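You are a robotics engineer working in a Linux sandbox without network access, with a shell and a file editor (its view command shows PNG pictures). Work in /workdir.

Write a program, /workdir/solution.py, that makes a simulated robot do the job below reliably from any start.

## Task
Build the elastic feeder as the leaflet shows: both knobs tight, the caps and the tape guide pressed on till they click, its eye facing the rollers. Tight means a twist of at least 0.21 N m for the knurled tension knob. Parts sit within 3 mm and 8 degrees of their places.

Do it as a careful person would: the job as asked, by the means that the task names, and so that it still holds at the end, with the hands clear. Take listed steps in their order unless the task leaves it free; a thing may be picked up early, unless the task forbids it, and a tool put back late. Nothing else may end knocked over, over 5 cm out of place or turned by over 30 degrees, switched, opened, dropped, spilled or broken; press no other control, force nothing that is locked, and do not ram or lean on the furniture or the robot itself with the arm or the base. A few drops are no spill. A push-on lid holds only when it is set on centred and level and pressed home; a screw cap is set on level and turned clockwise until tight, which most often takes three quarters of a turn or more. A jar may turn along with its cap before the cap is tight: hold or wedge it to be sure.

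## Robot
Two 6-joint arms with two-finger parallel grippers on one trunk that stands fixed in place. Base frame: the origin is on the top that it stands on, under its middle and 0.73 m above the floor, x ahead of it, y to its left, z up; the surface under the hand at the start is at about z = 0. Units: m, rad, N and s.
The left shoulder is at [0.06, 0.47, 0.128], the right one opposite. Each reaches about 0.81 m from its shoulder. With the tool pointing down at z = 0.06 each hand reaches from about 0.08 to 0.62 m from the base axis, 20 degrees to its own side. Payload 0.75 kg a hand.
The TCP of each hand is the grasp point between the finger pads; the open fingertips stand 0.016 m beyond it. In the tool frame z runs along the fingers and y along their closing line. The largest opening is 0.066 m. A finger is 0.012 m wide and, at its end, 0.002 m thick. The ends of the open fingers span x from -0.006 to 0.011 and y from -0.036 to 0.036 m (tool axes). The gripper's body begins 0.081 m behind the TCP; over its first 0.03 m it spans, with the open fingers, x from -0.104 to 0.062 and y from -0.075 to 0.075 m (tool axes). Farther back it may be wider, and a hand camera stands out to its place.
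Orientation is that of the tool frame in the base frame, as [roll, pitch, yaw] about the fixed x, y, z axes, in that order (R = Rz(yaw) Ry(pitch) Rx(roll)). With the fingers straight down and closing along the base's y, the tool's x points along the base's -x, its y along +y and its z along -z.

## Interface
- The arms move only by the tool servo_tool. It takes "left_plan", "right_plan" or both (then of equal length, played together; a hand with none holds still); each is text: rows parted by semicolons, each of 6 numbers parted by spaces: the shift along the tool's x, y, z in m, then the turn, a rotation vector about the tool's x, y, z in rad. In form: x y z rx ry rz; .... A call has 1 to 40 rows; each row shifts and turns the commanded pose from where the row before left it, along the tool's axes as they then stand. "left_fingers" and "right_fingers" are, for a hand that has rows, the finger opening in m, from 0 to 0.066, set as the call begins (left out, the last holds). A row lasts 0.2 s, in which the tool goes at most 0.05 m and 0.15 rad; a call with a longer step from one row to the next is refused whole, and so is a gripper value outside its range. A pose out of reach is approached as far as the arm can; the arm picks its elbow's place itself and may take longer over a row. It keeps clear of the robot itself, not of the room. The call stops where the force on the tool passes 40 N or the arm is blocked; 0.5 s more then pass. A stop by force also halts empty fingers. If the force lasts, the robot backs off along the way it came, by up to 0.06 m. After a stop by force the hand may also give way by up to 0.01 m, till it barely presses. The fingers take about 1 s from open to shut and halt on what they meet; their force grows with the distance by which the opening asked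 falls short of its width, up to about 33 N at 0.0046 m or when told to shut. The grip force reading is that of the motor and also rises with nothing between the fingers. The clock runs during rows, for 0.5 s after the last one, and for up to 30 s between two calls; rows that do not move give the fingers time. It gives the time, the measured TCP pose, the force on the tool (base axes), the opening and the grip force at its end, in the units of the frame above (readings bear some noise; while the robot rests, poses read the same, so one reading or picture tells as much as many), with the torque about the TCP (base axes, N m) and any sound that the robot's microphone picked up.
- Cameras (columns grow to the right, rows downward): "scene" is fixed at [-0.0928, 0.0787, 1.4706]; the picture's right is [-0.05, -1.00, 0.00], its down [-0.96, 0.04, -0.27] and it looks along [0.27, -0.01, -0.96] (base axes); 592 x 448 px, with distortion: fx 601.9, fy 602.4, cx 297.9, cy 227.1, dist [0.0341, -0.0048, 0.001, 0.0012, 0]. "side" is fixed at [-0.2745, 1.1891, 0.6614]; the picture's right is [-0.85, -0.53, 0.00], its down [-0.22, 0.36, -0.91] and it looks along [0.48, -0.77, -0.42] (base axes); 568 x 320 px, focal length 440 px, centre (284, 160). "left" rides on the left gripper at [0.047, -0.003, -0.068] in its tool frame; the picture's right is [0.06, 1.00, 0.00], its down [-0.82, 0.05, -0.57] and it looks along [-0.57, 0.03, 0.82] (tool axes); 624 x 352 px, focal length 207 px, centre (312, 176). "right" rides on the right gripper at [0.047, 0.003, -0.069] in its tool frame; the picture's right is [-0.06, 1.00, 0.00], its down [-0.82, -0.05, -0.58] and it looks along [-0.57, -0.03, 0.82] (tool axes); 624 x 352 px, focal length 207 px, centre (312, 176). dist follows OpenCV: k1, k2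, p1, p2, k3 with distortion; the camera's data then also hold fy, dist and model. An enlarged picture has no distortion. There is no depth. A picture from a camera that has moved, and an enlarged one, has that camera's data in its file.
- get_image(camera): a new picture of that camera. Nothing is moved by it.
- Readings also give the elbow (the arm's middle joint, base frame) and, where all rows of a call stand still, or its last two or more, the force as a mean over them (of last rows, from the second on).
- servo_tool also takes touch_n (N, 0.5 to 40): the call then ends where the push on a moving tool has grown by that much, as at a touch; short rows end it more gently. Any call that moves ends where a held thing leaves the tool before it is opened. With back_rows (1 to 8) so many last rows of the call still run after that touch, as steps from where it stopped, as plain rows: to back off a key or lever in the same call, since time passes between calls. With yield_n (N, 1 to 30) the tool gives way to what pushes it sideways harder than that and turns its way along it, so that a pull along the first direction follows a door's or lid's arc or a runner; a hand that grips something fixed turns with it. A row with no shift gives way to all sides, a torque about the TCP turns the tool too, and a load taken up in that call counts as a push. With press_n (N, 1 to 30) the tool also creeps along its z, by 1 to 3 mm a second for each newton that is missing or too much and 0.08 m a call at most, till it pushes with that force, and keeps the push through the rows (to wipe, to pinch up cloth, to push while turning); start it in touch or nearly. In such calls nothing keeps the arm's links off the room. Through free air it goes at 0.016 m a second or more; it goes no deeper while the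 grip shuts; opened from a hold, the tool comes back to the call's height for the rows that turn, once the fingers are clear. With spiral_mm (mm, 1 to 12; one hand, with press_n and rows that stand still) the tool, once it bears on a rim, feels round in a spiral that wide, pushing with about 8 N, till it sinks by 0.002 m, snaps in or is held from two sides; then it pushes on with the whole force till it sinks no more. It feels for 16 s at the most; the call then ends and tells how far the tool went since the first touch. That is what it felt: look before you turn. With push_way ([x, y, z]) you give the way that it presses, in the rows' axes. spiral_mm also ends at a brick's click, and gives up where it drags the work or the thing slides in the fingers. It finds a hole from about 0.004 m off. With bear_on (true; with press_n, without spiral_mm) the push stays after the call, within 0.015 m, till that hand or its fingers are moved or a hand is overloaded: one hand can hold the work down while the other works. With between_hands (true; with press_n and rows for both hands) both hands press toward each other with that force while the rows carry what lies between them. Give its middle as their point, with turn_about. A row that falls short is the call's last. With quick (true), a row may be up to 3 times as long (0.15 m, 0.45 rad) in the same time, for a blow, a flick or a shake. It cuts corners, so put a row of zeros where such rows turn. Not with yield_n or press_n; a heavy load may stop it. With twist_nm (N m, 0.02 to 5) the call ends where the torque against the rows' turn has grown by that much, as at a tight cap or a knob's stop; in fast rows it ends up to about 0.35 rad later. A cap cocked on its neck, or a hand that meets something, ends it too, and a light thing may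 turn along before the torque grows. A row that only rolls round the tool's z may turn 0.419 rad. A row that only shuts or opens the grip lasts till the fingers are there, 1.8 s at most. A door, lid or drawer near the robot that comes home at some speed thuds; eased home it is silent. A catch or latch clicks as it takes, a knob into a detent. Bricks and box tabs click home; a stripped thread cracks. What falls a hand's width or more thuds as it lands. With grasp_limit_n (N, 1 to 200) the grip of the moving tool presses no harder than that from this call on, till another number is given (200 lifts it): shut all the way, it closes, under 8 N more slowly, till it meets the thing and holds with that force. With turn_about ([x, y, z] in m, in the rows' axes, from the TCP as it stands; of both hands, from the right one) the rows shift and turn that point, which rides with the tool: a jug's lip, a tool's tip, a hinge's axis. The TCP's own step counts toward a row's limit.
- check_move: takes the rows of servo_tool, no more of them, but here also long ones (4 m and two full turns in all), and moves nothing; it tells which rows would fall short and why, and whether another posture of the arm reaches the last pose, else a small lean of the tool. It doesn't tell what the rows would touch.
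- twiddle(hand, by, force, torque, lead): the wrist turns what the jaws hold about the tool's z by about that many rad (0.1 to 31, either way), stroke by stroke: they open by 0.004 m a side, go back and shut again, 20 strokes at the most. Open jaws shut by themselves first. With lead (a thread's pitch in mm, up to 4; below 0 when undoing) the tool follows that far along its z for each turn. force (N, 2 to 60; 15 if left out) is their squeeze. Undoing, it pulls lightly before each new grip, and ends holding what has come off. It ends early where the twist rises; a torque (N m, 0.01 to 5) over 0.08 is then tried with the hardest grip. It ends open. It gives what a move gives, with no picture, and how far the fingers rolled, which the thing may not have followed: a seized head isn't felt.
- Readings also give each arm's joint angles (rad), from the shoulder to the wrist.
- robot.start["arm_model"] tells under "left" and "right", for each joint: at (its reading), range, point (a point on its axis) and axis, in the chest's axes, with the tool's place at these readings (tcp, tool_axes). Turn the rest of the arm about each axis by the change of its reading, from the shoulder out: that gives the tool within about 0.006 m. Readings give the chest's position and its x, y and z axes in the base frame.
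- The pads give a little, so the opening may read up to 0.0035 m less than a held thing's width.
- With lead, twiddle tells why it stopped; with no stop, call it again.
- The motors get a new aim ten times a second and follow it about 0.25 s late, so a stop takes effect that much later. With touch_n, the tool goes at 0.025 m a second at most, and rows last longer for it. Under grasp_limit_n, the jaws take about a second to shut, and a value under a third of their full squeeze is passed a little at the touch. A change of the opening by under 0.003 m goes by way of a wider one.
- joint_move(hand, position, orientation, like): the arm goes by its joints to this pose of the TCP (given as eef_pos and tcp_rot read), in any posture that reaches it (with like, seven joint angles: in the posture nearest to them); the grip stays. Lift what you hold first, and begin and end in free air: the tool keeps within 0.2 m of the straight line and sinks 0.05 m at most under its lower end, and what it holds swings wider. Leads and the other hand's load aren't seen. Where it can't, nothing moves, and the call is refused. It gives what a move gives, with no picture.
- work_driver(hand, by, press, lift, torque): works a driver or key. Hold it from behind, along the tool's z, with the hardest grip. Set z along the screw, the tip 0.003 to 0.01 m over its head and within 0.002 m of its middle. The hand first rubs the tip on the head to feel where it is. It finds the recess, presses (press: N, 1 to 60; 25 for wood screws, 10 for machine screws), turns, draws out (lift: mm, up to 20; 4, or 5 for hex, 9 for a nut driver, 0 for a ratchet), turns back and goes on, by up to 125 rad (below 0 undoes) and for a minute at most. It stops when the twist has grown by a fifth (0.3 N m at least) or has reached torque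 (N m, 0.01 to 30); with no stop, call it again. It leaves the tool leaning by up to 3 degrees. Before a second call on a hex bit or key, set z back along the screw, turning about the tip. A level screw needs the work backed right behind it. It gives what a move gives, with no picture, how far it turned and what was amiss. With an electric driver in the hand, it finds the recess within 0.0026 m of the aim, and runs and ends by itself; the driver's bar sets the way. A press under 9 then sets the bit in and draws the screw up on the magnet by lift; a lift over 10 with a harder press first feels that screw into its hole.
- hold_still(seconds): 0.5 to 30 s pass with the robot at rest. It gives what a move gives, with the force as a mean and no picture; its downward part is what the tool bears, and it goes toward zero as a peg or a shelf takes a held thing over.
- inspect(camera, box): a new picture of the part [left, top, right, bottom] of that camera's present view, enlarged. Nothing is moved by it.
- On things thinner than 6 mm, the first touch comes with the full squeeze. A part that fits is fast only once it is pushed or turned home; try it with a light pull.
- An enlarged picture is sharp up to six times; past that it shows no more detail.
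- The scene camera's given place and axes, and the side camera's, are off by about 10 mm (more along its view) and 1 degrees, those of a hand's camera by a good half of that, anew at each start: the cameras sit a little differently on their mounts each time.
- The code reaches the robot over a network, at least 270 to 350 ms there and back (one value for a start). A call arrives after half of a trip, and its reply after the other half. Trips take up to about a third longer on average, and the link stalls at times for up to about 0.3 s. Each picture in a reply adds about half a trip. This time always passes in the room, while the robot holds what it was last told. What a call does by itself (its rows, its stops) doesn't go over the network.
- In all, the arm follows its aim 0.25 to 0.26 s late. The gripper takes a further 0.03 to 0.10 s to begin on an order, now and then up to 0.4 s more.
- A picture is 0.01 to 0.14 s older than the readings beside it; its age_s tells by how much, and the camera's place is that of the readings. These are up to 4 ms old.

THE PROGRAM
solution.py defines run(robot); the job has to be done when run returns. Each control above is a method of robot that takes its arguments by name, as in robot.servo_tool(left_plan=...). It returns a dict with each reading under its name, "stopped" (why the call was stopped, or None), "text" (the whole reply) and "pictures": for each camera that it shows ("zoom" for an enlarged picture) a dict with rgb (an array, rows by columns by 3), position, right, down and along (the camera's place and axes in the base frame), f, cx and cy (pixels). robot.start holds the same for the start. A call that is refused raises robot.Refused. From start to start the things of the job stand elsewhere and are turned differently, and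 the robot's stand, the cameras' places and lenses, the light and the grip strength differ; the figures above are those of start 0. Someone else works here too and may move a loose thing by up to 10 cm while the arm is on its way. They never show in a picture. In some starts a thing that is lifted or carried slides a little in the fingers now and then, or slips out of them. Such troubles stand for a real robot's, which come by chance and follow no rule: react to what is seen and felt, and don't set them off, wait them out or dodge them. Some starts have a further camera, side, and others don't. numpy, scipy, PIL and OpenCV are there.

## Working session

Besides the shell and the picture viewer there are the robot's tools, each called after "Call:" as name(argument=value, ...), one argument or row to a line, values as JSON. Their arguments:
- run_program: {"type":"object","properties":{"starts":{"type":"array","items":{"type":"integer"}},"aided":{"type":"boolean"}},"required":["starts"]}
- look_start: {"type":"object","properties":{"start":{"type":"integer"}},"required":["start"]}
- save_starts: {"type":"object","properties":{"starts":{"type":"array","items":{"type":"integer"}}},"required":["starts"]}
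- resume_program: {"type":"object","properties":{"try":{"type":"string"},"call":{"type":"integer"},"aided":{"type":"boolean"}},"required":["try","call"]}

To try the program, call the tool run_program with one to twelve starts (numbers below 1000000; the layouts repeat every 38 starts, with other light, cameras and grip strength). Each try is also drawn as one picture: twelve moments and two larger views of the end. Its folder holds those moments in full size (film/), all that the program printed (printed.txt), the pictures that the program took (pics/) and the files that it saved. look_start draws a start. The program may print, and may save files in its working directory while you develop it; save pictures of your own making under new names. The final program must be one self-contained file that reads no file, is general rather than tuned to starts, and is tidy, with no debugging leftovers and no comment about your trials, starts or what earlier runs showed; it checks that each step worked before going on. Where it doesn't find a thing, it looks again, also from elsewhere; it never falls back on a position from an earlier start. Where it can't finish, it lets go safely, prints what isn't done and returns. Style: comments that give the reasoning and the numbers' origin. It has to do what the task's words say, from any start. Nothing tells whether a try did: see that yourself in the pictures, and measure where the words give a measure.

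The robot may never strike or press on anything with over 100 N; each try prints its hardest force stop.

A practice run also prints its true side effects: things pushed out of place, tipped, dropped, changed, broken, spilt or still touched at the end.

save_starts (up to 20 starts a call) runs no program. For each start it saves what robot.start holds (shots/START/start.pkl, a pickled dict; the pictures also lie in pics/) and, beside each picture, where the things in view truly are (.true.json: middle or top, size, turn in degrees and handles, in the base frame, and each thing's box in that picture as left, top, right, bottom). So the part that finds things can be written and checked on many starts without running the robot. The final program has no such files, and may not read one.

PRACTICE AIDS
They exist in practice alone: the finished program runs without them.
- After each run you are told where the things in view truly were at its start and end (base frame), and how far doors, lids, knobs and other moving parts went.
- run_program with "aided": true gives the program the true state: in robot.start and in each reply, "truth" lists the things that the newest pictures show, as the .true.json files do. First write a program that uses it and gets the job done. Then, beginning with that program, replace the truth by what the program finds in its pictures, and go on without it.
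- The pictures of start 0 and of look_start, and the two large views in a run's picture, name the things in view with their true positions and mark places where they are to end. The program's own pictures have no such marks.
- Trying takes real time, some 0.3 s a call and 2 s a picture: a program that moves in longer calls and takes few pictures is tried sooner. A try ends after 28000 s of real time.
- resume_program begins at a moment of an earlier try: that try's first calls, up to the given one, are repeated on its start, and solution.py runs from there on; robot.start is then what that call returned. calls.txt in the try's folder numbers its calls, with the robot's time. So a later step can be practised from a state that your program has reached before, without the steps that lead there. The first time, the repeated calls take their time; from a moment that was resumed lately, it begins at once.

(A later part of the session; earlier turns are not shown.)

View /tmp/a.png

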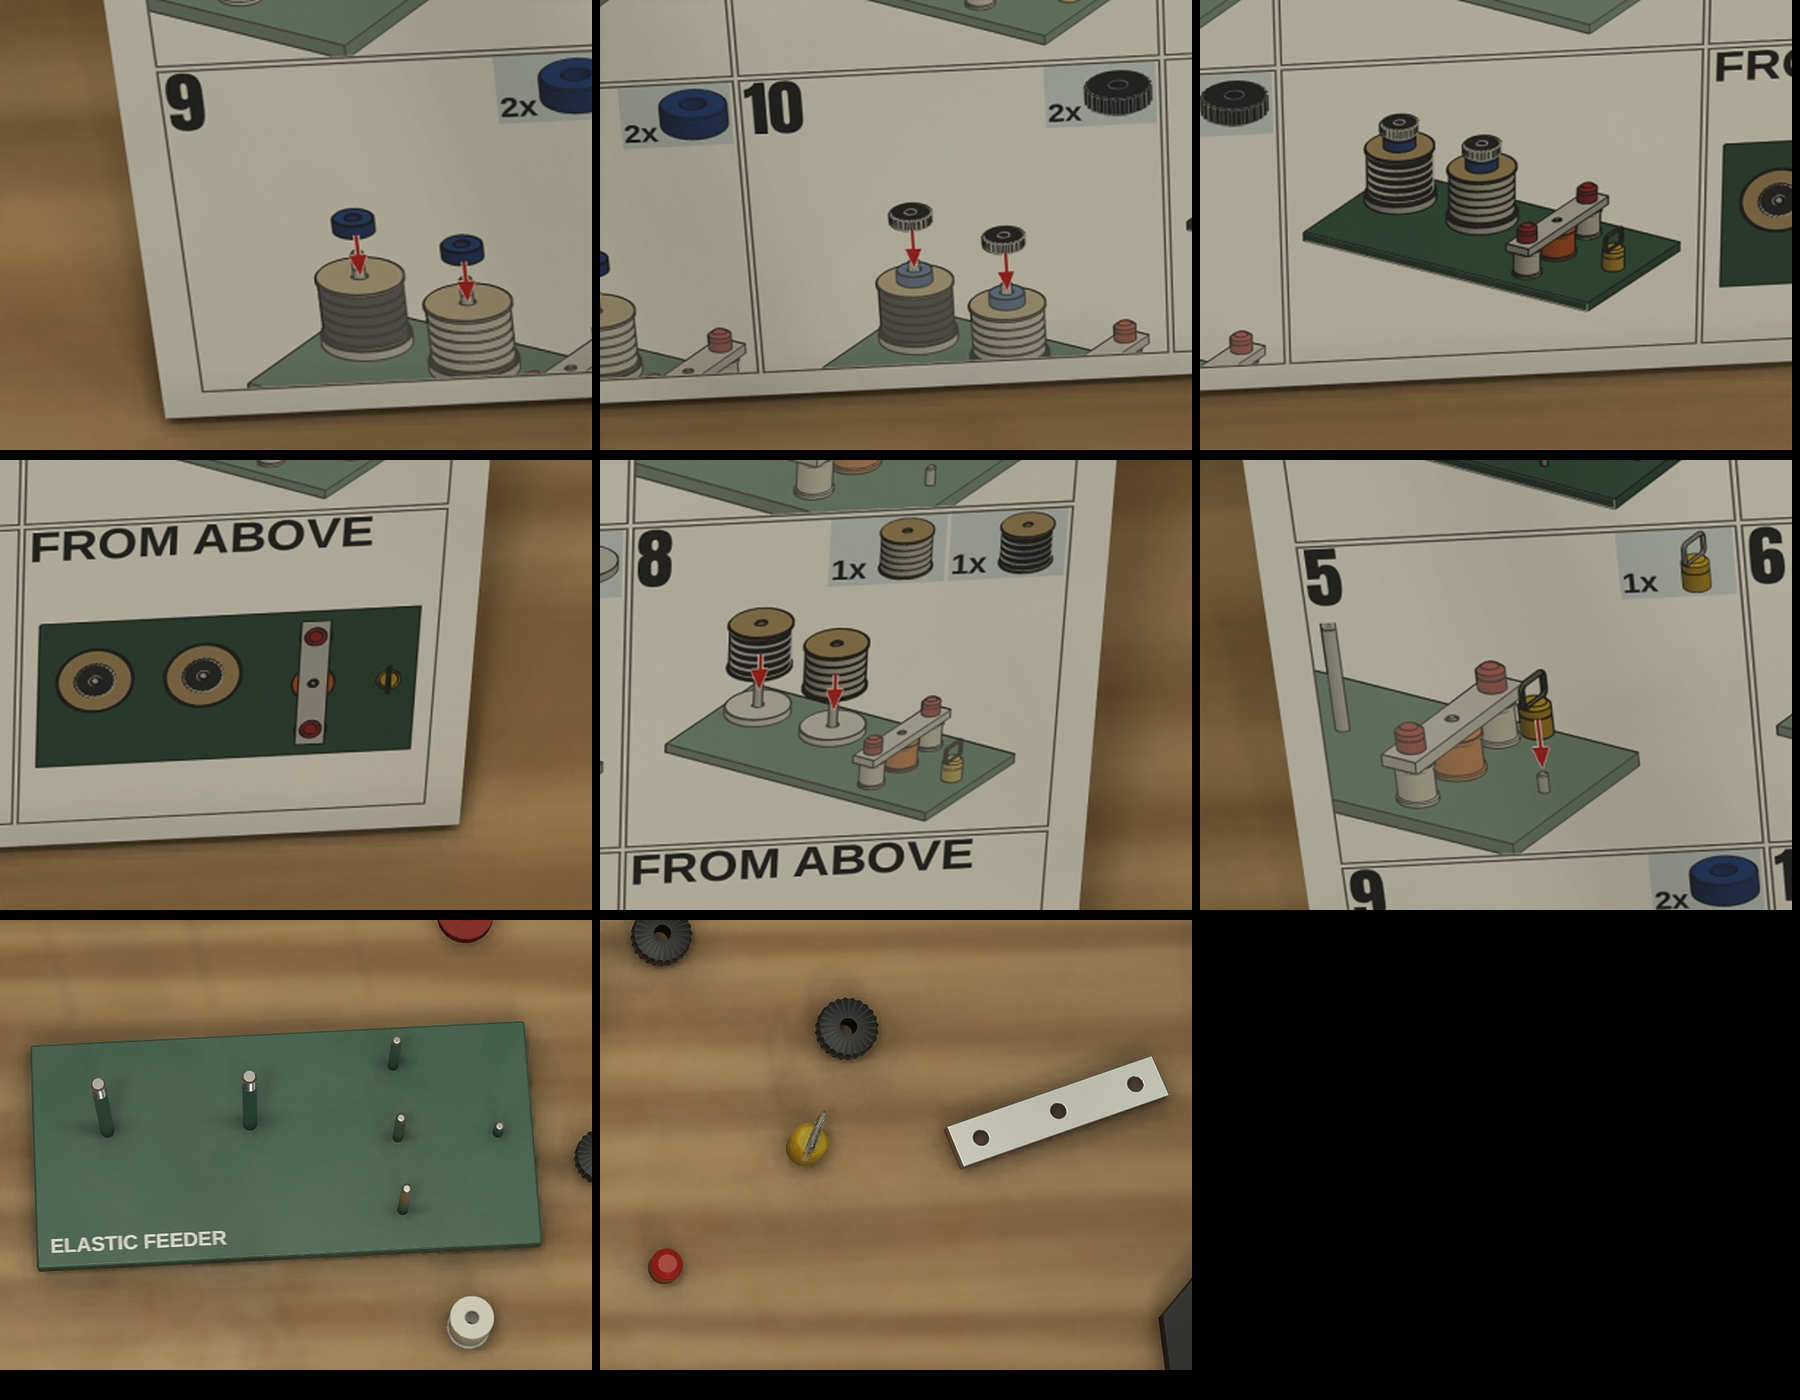

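```bash
mkdir -p /workdir/dev; cd /workdir; cat > dev/lib0.py <<'EOF'
import numpy as np, json, pickle, time, cv2
from scipy.spatial.transform import Rotation as Rot
np.set_printoptions(precision=4,suppress=True,linewidth=200)
L1=np.hypot(.3,.06); A1=np.arctan2(.06,.3); L2=.3; L3=.1997
def rx(a): return Rot.from_rotvec([a,0,0]).as_matrix()
def ry(a): return Rot.from_rotvec([0,a,0]).as_matrix()
def rz(a): return Rot.from_rotvec([0,0,a]).as_matrix()
def wrap(a): return (a+np.pi)%(2*np.pi)-np.pi
SH={'left':np.array([.06,.47,.128]),'right':np.array([.06,-.47,.128])}
def fk(h,q):
    # q: heading, shoulder, elbow, forearm roll, wrist pitch, wrist roll (own signs)
    R=rz(q[0])@ry(q[1]); p=SH[h]+R@[.06,0,.3]
    R=R@ry(q[2]); p=p+R@[0,0,L2]
    R=R@rz(q[3])@ry(q[4])@rz(q[5])
    return p+R[:,2]*L3,R
def ik(h,p,R):
    w=p-R[:,2]*L3-SH[h]; r=np.hypot(w[0],w[1]); d=np.hypot(r,w[2])
    c=(d*d-L1*L1-L2*L2)/(2*L1*L2)
    if abs(c)>1: return None
    e=np.arccos(c); a=np.arctan2(r,w[2])-np.arctan2(L2*np.sin(e),L1+L2*c)
    q=[np.arctan2(w[1],w[0]),a-A1,e+A1]
    M=(rz(q[0])@ry(q[1]+q[2])).T@R
    return np.array(q+[np.arctan2(M[1,2],M[0,2]),np.arccos(np.clip(M[2,2],-1,1)),np.arctan2(M[2,1],-M[2,0])])
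def pose(r,h): return np.array(r[h+'_eef_pos']),Rot.from_euler('xyz',r[h+'_tcp_rot']).as_matrix()
def rows(a): return '; '.join(' '.join('%.6f'%v for v in r) for r in a)
def down(yaw,pitch=0): return rz(yaw)@ry(np.pi-pitch)
class Arm:
    def __init__(s,robot,h):
        s.robot=robot; s.h=h; s.r=robot.start; s.p,s.R=pose(s.r,h)
    def jump(s,p,R):
        s.r=s.robot.joint_move(hand=s.h,position=list(map(float,p)),orientation=list(map(float,Rot.from_matrix(R).as_euler('xyz'))))
        s.p,s.R=np.array(p,float),R; return s.r
    def go(s,p,R=None,step=.04,fingers=None,rest=0,**kw):
        R=s.R if R is None else R; p=np.array(p,float)
        rv=Rot.from_matrix(s.R.T@R).as_rotvec()
        n=max(1,int(np.ceil(max(np.linalg.norm(p-s.p)/step,np.linalg.norm(rv)/.14))))
        out=[]
        for k in range(n):
            Rk=s.R@Rot.from_rotvec(rv*k/n).as_matrix()
            out.append(np.r_[Rk.T@(p-s.p)/n,rv/n])
        out+=[[0]*6]*rest
        if fingers is not None: kw[s.h+'_fingers']=fingers
        s.r=s.robot.servo_tool(**{s.h+'_plan':rows(out)},**kw)
        s.p,s.R=p,R; return s.r
    def meas(s): return pose(s.r,s.h)
LOG=[]
def log(tag,**k): LOG.append(dict(tag=tag,**k))
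def save(): pickle.dump(LOG,open('log.pkl','wb'))
def slim(r): return {k:v for k,v in r.items() if k not in('text',)}
EOF
cat > dev/e1.py <<'EOF'
def run(robot):
    rng=np.random.default_rng(1)
    A={h:Arm(robot,h) for h in('left','right')}
    log('start',r=slim(robot.start))
    park={'left':[.33,.55,.3],'right':[.33,-.55,.3]}
    for h in A: A[h].jump(park[h],down(0))
    log('scene',r=slim(robot.get_image(camera='scene')))
    b=[t for t in robot.start['truth'] if t['name']=='feeder base'][0]
    for h,a in A.items():
        a.jump([b['centre'][0],b['centre'][1]+(.1 if h=='left' else -.1),.22],down(0))
        for k in range(24):
            while True:
                p=np.array([b['centre'][0]+rng.uniform(-.1,.04),b['centre'][1]+rng.uniform(-.12,.12),rng.uniform(.14,.24)])
                hd=np.arctan2(*(p-SH[h])[1::-1])
                R=down(hd+rng.uniform(-1.6,1.6))@rx(rng.normal()*.08)@ry(rng.normal()*.08)
                q=ik(h,p,R)
                if q is not None and q[2]>.55: break
            a.go(p,R,rest=2)
            r=robot.get_image(camera=h)
            log('view',h=h,cmd=(a.p,a.R),r=slim(a.r),pic=r['pictures'][h],truth=r.get('truth'))
            print(h,ik(h,a.p,a.R),ik(h,*a.meas())-ik(h,a.p,a.R),a.r['stopped'],a.r[h+'_joint angles'])
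        a.go([a.p[0],a.p[1],.25],down(0)); a.jump(park[h],down(0))
    save()
EOF
cat dev/lib0.py dev/e1.py > solution.py
```

```text
(no output)
```

Call:
run_program(
  starts=[0,1,8],
  aided=true,
)

```text
start 0: the program ran to its end; ended at 180 s after 105 calls; force stops 0; side effects: none; picture: runs/004_start0/film.png
truly, at the start (base frame, m): feeder base middle [0.325, 0.04, 0.052], turned -90.0 degrees; brake pad middle [0.458, -0.072, 0.004], turned 61.0 degrees; spool plate middle [0.439, 0.291, 0.005], turned 11.0 degrees; black elastic spool middle [0.28, 0.525, 0.026], turned -174.0 degrees; spool collar middle [0.484, 0.085, 0.006], turned -25.0 degrees; brake pad middle [0.339, 0.405, 0.004], turned 49.0 degrees; spool plate middle [0.599, 0.422, 0.005], turned -106.0 degrees; white elastic spool middle [0.631, 0.327, 0.026], turned -9.0 degrees; spool collar middle [0.329, 0.237, 0.006], turned -53.0 degrees; small roller middle [0.217, -0.057, 0.015], turned -146.0 degrees; large roller middle [0.464, -0.245, 0.015], turned -86.0 degrees; small roller middle [0.377, -0.317, 0.015], turned -4.0 degrees; roller bridge middle [0.208, -0.329, 0.005], turned 16.0 degrees; knurled tension knob middle [0.255, -0.227, 0.008], turned -74.0 degrees; knurled tension knob middle [0.309, -0.137, 0.008], turned -93.0 degrees; pin cap middle [0.418, -0.178, 0.009], turned 156.0 degrees
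truly, at the end (base frame, m): feeder base middle [0.325, 0.04, 0.052], turned -90.0 degrees; brake pad middle [0.458, -0.072, 0.004], turned 61.0 degrees; spool plate middle [0.439, 0.291, 0.005], turned 11.0 degrees; black elastic spool middle [0.28, 0.525, 0.026], turned -174.0 degrees; spool collar middle [0.484, 0.085, 0.006], turned -25.0 degrees; brake pad middle [0.339, 0.405, 0.004], turned 49.0 degrees; spool plate middle [0.599, 0.422, 0.005], turned -106.0 degrees; white elastic spool middle [0.631, 0.327, 0.026], turned -9.0 degrees; spool collar middle [0.329, 0.237, 0.006], turned -53.0 degrees; small roller middle [0.217, -0.057, 0.015], turned -146.0 degrees; large roller middle [0.464, -0.245, 0.015], turned -86.0 degrees; small roller middle [0.377, -0.317, 0.015], turned -4.0 degrees; roller bridge middle [0.208, -0.329, 0.005], turned 16.0 degrees; knurled tension knob middle [0.255, -0.227, 0.008], turned -74.0 degrees; knurled tension knob middle [0.309, -0.137, 0.008], turned -93.0 degrees; pin cap middle [0.418, -0.178, 0.009], turned 156.0 degrees
-0.2273  1.7929  0.9952] [ 0.0033  0.0038  0.0175  0.0019 -0.0056 -0.003 ] None [1.082, 0.632, 0.0, 0.754, -0.225, 1.785, 0.991]
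right [ 1.0896  0.3097  1.1323 -0.0261  1.5499 -0.6084] [ 0.0018  0.0464 -0.0058 -0.0013  0.0023  0.0002] None [1.093, 0.358, 0.0, 1.124, -0.03, 1.553, -0.609]
right [1.0566 0.5752 0.9868 0.0142 1.5708 0.0694] [ 0.0027  0.0127  0.0036 -0.0009  0.0035 -0.0037] None [1.059, 0.59, 0.0, 0.988, 0.014, 1.576, 0.066]
right [ 1.2514  0.4919  0.9933 -0.1952  1.597   0.3717] [-0.0003  0.0496  0.0027  0.0003  0.0064 -0.0032] None [1.25, 0.543, 0.0, 0.995, -0.194, 1.604, 0.367]
right [ 1.2894  0.7445  0.7206 -0.162   1.5603  1.3627] [-0.0036  0.0086  0.0083 -0.0001  0.0057 -0.0082] None [1.286, 0.756, 0.0, 0.724, -0.161, 1.567, 1.353]
right [ 1.0587  0.7148  0.6006 -0.0151  1.8177  0.7674] [ 0.0031  0.0194  0.0048 -0.0017  0.0056  0.0038] None [1.061, 0.735, 0.0, 0.604, -0.016, 1.822, 0.77]
right [1.1613 0.5049 0.9994 0.0505 1.6568 0.0701] [-0.0016  0.0482 -0.0037 -0.0046  0.0057  0.0061] None [1.161, 0.557, 0.0, 0.991, 0.045, 1.663, 0.075]
right [ 1.0351  0.7441  0.5991  0.0221  1.8054 -0.1749] [ 0.0028 -0.0023  0.0341 -0.0008 -0.0158  0.0008] None [1.038, 0.745, 0.0, 0.627, 0.021, 1.792, -0.175]
right [ 1.2258  0.5387  0.9307 -0.0286  1.6291 -1.2442] [-0.0015  0.0556 -0.0117 -0.0007  0.0097  0.0061] None [1.225, 0.595, 0.0, 0.916, -0.031, 1.639, -1.239]
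right [1.189  0.5335 0.8319 0.0797 1.8215 1.5236] [ 0.0014  0.042   0.008  -0.0015 -0.0031 -0.0054] None [1.19, 0.578, 0.0, 0.838, 0.08, 1.819, 1.518]
right [ 1.1984  0.3817  1.0871 -0.0022  1.6914  1.3319] [-0.0046  0.0438 -0.0002  0.0038  0.0026 -0.0019] None [1.194, 0.428, 0.0, 1.084, 0.002, 1.696, 1.328]
right [ 0.8833  0.5237  0.8338  0.0972  1.7481 -1.4131] [ 0.0045  0.0085  0.0101 -0.0029  0.0015  0.0039] None [0.888, 0.532, 0.0, 0.843, 0.094, 1.749, -1.41]
right [ 1.1079  0.5914  0.9269 -0.0752  1.5117  1.0698] [-0.0012  0.0063  0.0139  0.0008 -0.0017 -0.0031] None [1.107, 0.6, 0.0, 0.935, -0.073, 1.513, 1.065]
right [ 1.1681  0.3243  1.1469  0.0031  1.6897 -0.058 ] [-0.0029  0.0428 -0.0009  0.0022 -0.0029  0.0004] None [1.166, 0.368, 0.0, 1.143, 0.005, 1.688, -0.059]
right [ 0.9946  0.5645  0.8028 -0.0233  1.6248  0.0563] [ 0.0027  0.0037  0.0182  0.0045 -0.0025 -0.003 ] None [0.998, 0.571, 0.0, 0.819, -0.019, 1.623, 0.052]
right [ 1.0951  0.3112  1.1883 -0.0513  1.4178  0.5526] [-0.0013  0.0401  0.0036  0.0019 -0.0002 -0.003 ] None [1.093, 0.354, 0.0, 1.189, -0.049, 1.419, 0.548]

start 1: the program ran to its end; ended at 190 s after 105 calls; force stops 0; side effects: none; picture: runs/004_start1/film.png
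truly, at the start (base frame, m): feeder base middle [0.285, 0.086, 0.052], turned -84.0 degrees; brake pad middle [0.326, 0.422, 0.004], turned 92.0 degrees; spool plate middle [0.143, 0.252, 0.005], turned -42.0 degrees; black elastic spool middle [0.429, 0.386, 0.026], turned 108.0 degrees; spool collar middle [0.426, 0.106, 0.006], turned -91.0 degrees; brake pad middle [0.524, 0.355, 0.004], turned 80.0 degrees; spool plate middle [0.351, 0.292, 0.005], turned -154.0 degrees; white elastic spool middle [0.208, 0.392, 0.026], turned -172.0 degrees; spool collar middle [0.411, 0.018, 0.006], turned -16.0 degrees; small roller middle [0.165, -0.046, 0.015], turned -132.0 degrees; large roller middle [0.522, -0.32, 0.015], turned 55.0 degrees; small roller middle [0.469, 0.171, 0.015], turned -151.0 degrees; roller bridge middle [0.281, -0.243, 0.005], turned -23.0 degrees; knurled tension knob middle [0.367, -0.211, 0.008], turned -103.0 degrees; knurled tension knob middle [0.445, -0.337, 0.008], turned -23.0 degrees; pin cap middle [0.392, -0.066, 0.009], turned 47.0 degrees
truly, at the end (base frame, m): feeder base middle [0.285, 0.086, 0.052], turned -84.0 degrees; brake pad middle [0.326, 0.422, 0.004], turned 92.0 degrees; spool plate middle [0.143, 0.252, 0.005], turned -42.0 degrees; black elastic spool middle [0.429, 0.386, 0.026], turned 108.0 degrees; spool collar middle [0.426, 0.106, 0.006], turned -91.0 degrees; brake pad middle [0.524, 0.355, 0.004], turned 80.0 degrees; spool plate middle [0.351, 0.292, 0.005], turned -154.0 degrees; white elastic spool middle [0.208, 0.392, 0.026], turned -172.0 degrees; spool collar middle [0.411, 0.018, 0.006], turned -16.0 degrees; small roller middle [0.165, -0.046, 0.015], turned -132.0 degrees; large roller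 middle [0.522, -0.32, 0.015], turned 55.0 degrees; small roller middle [0.469, 0.171, 0.015], turned -151.0 degrees; roller bridge middle [0.281, -0.243, 0.005], turned -23.0 degrees; knurled tension knob middle [0.367, -0.211, 0.008], turned -103.0 degrees; knurled tension knob middle [0.445, -0.337, 0.008], turned -23.0 degrees; pin cap middle [0.392, -0.066, 0.009], turned 47.0 degrees
143 1.664  0.071 ] [ 0.0012  0.0028  0.0163  0.0038 -0.0044 -0.0073] None [1.164, 0.705, 0.0, 0.78, 0.017, 1.663, 0.061]
right [ 1.3491  0.6486  0.7246 -0.1967  1.7061  0.3456] [-0.0017  0.0413  0.0215  0.0078 -0.0039 -0.0029] None [1.347, 0.693, 0.0, 0.744, -0.188, 1.703, 0.34]
right [1.2667 0.664  0.7253 0.0514 1.7717 0.0772] [ 0.0013  0.022   0.022   0.0022 -0.006   0.0005] None [1.269, 0.688, 0.0, 0.747, 0.054, 1.765, 0.077]
right [ 1.3236  0.7305  0.5922 -0.0291  1.7758 -1.2492] [-0.0013  0.008   0.0076  0.0025  0.0008  0.0029] None [1.323, 0.744, 0.0, 0.592, -0.028, 1.78, -1.248]
right [ 1.308   0.5265  0.8519 -0.0023  1.7818  1.3316] [ 0.0006  0.0522 -0.0085  0.0037  0.0067 -0.0048] None [1.309, 0.581, 0.0, 0.841, 0.002, 1.789, 1.326]
right [ 0.9998  0.6194  0.6681  0.0987  1.8177 -1.4049] [ 0.0053  0.007   0.0085 -0.0056  0.0009  0.0045] None [1.005, 0.63, 0.0, 0.67, 0.093, 1.822, -1.401]
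right [ 1.2079  0.7322  0.6768 -0.075   1.6206  1.0603] [-0.0037  0.0072  0.006   0.0093  0.0006 -0.005 ] None [1.204, 0.742, 0.0, 0.681, -0.065, 1.621, 1.056]
right [ 1.2833  0.4533  0.9444  0.0031  1.7632 -0.0577] [-0.0044  0.0486 -0.0011  0.0016  0.0055  0.0041] None [1.279, 0.504, 0.0, 0.941, 0.003, 1.77, -0.056]
right [ 1.1005  0.6951  0.571  -0.0235  1.726   0.0536] [ 0.002   0.0094  0.0062  0.0076  0.0026 -0.0026] None [1.103, 0.707, 0.0, 0.572, -0.017, 1.731, 0.051]
right [ 1.2046  0.4122  1.0325 -0.0507  1.4725  0.5487] [-0.0021  0.0445  0.0052  0.0055 -0.0002 -0.0029] None [1.203, 0.459, 0.0, 1.033, -0.045, 1.475, 0.546]
right [ 1.3039  0.5199  1.0035 -0.13    1.624   1.3784] [-0.002   0.0079  0.0071  0.0013  0.0019  0.0004] None [1.302, 0.529, 0.0, 1.009, -0.127, 1.627, 1.377]
right [ 1.2278  0.3708  1.3345 -0.1779  1.3236  0.018 ] [ 0.005   0.0479 -0.0035 -0.0006  0.0077  0.0058] None [1.234, 0.421, 0.0, 1.328, -0.18, 1.332, 0.024]
right [1.2945 0.5708 0.7738 0.0623 1.8076 1.0828] [-0.0026  0.0085  0.0069 -0.0029 -0.0007 -0.0061] None [1.292, 0.583, 0.0, 0.777, 0.061, 1.81, 1.077]
right [ 1.1632  0.5179  0.9838  0.1842  1.6975 -1.0294] [ 0.0061  0.0315  0.0013 -0.0045  0.      0.0107] None [1.169, 0.552, 0.0, 0.984, 0.18, 1.698, -1.019]
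right [ 1.0584  0.6994  0.6971 -0.0103  1.7955 -0.7014] [ 0.0036  0.0117 -0.0023  0.0048  0.0063 -0.0012] None [1.061, 0.714, 0.0, 0.691, -0.005, 1.803, -0.703]
right [ 1.2213  0.5624  0.8638 -0.0905  1.7601 -0.3757] [-0.0029  0.0521 -0.0082  0.0031  0.0077 -0.0042] None [1.218, 0.618, 0.0, 0.852, -0.087, 1.77, -0.382]

start 8: the program ran to its end; ended at 188 s after 105 calls; force stops 0; side effects: none; picture: runs/004_start8/film.png
truly, at the start (base frame, m): feeder base middle [0.225, 0.04, 0.052], turned -90.0 degrees; brake pad middle [0.283, 0.33, 0.004], turned -34.0 degrees; spool plate middle [0.279, 0.506, 0.005], turned -103.0 degrees; black elastic spool middle [0.183, 0.288, 0.026], turned 31.0 degrees; spool collar middle [0.352, -0.004, 0.006], turned -125.0 degrees; brake pad middle [0.263, 0.249, 0.004], turned 147.0 degrees; spool plate middle [0.432, 0.319, 0.005], turned 18.0 degrees; white elastic spool middle [0.192, 0.398, 0.026], turned -73.0 degrees; spool collar middle [0.335, 0.133, 0.006], turned 12.0 degrees; small roller middle [0.355, -0.379, 0.015], turned -129.0 degrees; large roller middle [0.351, 0.186, 0.015], turned 158.0 degrees; small roller middle [0.361, -0.326, 0.015], turned -50.0 degrees; roller bridge middle [0.325, -0.158, 0.005], turned -97.0 degrees; knurled tension knob middle [0.397, -0.259, 0.008], turned 98.0 degrees; knurled tension knob middle [0.375, -0.1, 0.008], turned 35.0 degrees; pin cap middle [0.255, -0.454, 0.009], turned 86.0 degrees
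truly, at the end (base frame, m): feeder base middle [0.225, 0.04, 0.052], turned -90.0 degrees; brake pad middle [0.283, 0.33, 0.004], turned -34.0 degrees; spool plate middle [0.279, 0.506, 0.005], turned -103.0 degrees; black elastic spool middle [0.183, 0.288, 0.026], turned 31.0 degrees; spool collar middle [0.352, -0.004, 0.006], turned -125.0 degrees; brake pad middle [0.263, 0.249, 0.004], turned 147.0 degrees; spool plate middle [0.432, 0.319, 0.005], turned 18.0 degrees; white elastic spool middle [0.192, 0.398, 0.026], turned -73.0 degrees; spool collar middle [0.335, 0.133, 0.006], turned 12.0 degrees; small roller middle [0.355, -0.379, 0.015], turned -129.0 degrees; large roller middle [0.351, 0.186, 0.015], turned 158.0 degrees; small roller middle [0.361, -0.326, 0.015], turned -50.0 degrees; roller bridge middle [0.325, -0.158, 0.005], turned -97.0 degrees; knurled tension knob middle [0.397, -0.259, 0.008], turned 98.0 degrees; knurled tension knob middle [0.375, -0.1, 0.008], turned 35.0 degrees; pin cap middle [0.255, -0.454, 0.009], turned 86.0 degrees
1 -0.0482  1.5544  1.3585] [ 0.0047  0.0419  0.008  -0.0067  0.     -0.0039] None [1.415, 0.559, 0.0, 1.124, -0.054, 1.555, 1.353]
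right [ 1.4433  0.202   1.4543 -0.1398  1.4549  1.3847] [-0.0046  0.0368  0.0047  0.0061 -0.0012 -0.0089] None [1.438, 0.239, 0.0, 1.457, -0.133, 1.454, 1.374]
right [ 1.3173  0.189   1.6024  0.0724  1.3653 -1.5358] [ 0.0019  0.0015  0.0134 -0.0035 -0.0064  0.0022] None [1.319, 0.192, 0.0, 1.614, 0.068, 1.36, -1.534]
right [ 1.289   0.6363  0.7726  0.0219  1.6984 -0.2471] [ 0.0023  0.0053  0.0145 -0.0006 -0.0049 -0.0056] None [1.292, 0.644, 0.0, 0.784, 0.021, 1.695, -0.253]
right [ 1.425   0.4914  0.9742 -0.0097  1.7    -0.3822] [-0.0032  0.0467 -0.0013  0.0026 -0.0044  0.0013] None [1.422, 0.539, 0.0, 0.972, -0.007, 1.695, -0.38]
right [1.39   0.1327 1.6769 0.0146 1.2216 0.7225] [ 0.0003  0.0382 -0.0026  0.0031  0.0067 -0.0044] None [1.391, 0.173, 0.0, 1.672, 0.017, 1.229, 0.717]
right [ 1.3625  0.423   0.9969 -0.0279  1.7477 -0.7799] [-0.0033  0.003   0.0155  0.0028 -0.0086 -0.0011] None [1.36, 0.428, 0.0, 1.011, -0.026, 1.74, -0.782]
right [ 1.2675  0.3992  1.117  -0.222   1.6458  1.0379] [ 0.0013  0.0048  0.0165  0.0038 -0.0094 -0.0045] None [1.269, 0.405, 0.0, 1.131, -0.218, 1.639, 1.031]
right [1.2896 0.6288 0.7465 0.0378 1.7451 0.9103] [-0.0021 -0.0004  0.0228 -0.0004 -0.0111  0.0013] None [1.286, 0.63, 0.0, 0.768, 0.038, 1.735, 0.909]
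right [ 1.2971  0.7295  0.7371 -0.0446  1.7312 -1.0562] [-0.0041  0.0094 -0.0042  0.0078  0.0053  0.0069] None [1.293, 0.74, 0.0, 0.731, -0.037, 1.737, -1.051]
right [1.2271 0.5042 0.9177 0.089  1.6645 0.9215] [ 0.0003  0.0478 -0.0027  0.0033  0.0063 -0.0092] None [1.229, 0.555, 0.0, 0.909, 0.093, 1.674, 0.913]
right [ 1.2934  0.165   1.3394 -0.0263  1.4876 -0.6057] [-0.0012  0.0363  0.0013  0.0021  0.0039  0.001 ] None [1.292, 0.202, 0.0, 1.339, -0.024, 1.492, -0.607]
right [1.2412 0.4092 1.2606 0.0143 1.4631 0.0674] [ 0.0013  0.0037  0.0141  0.0021  0.0019 -0.0062] None [1.243, 0.414, 0.0, 1.274, 0.017, 1.466, 0.059]
right [ 1.1856  0.5957  0.8863 -0.0261  1.6031 -0.9965] [ 0.001  -0.0016  0.0265  0.003  -0.0077 -0.0015] None [1.187, 0.595, 0.0, 0.911, -0.024, 1.595, -0.998]
right [ 1.4509  0.3685  1.1907 -0.1956  1.5254  0.3909] [-0.003   0.0397  0.0065  0.0064 -0.0128 -0.0101] None [1.449, 0.41, 0.0, 1.194, -0.188, 1.515, 0.38]
right [ 1.4662  0.6092  0.962  -0.1634  1.4561  1.3826] [-0.0028  0.005   0.0142  0.0037 -0.0005 -0.0064] None [1.463, 0.616, 0.0, 0.976, -0.157, 1.456, 1.375]
```

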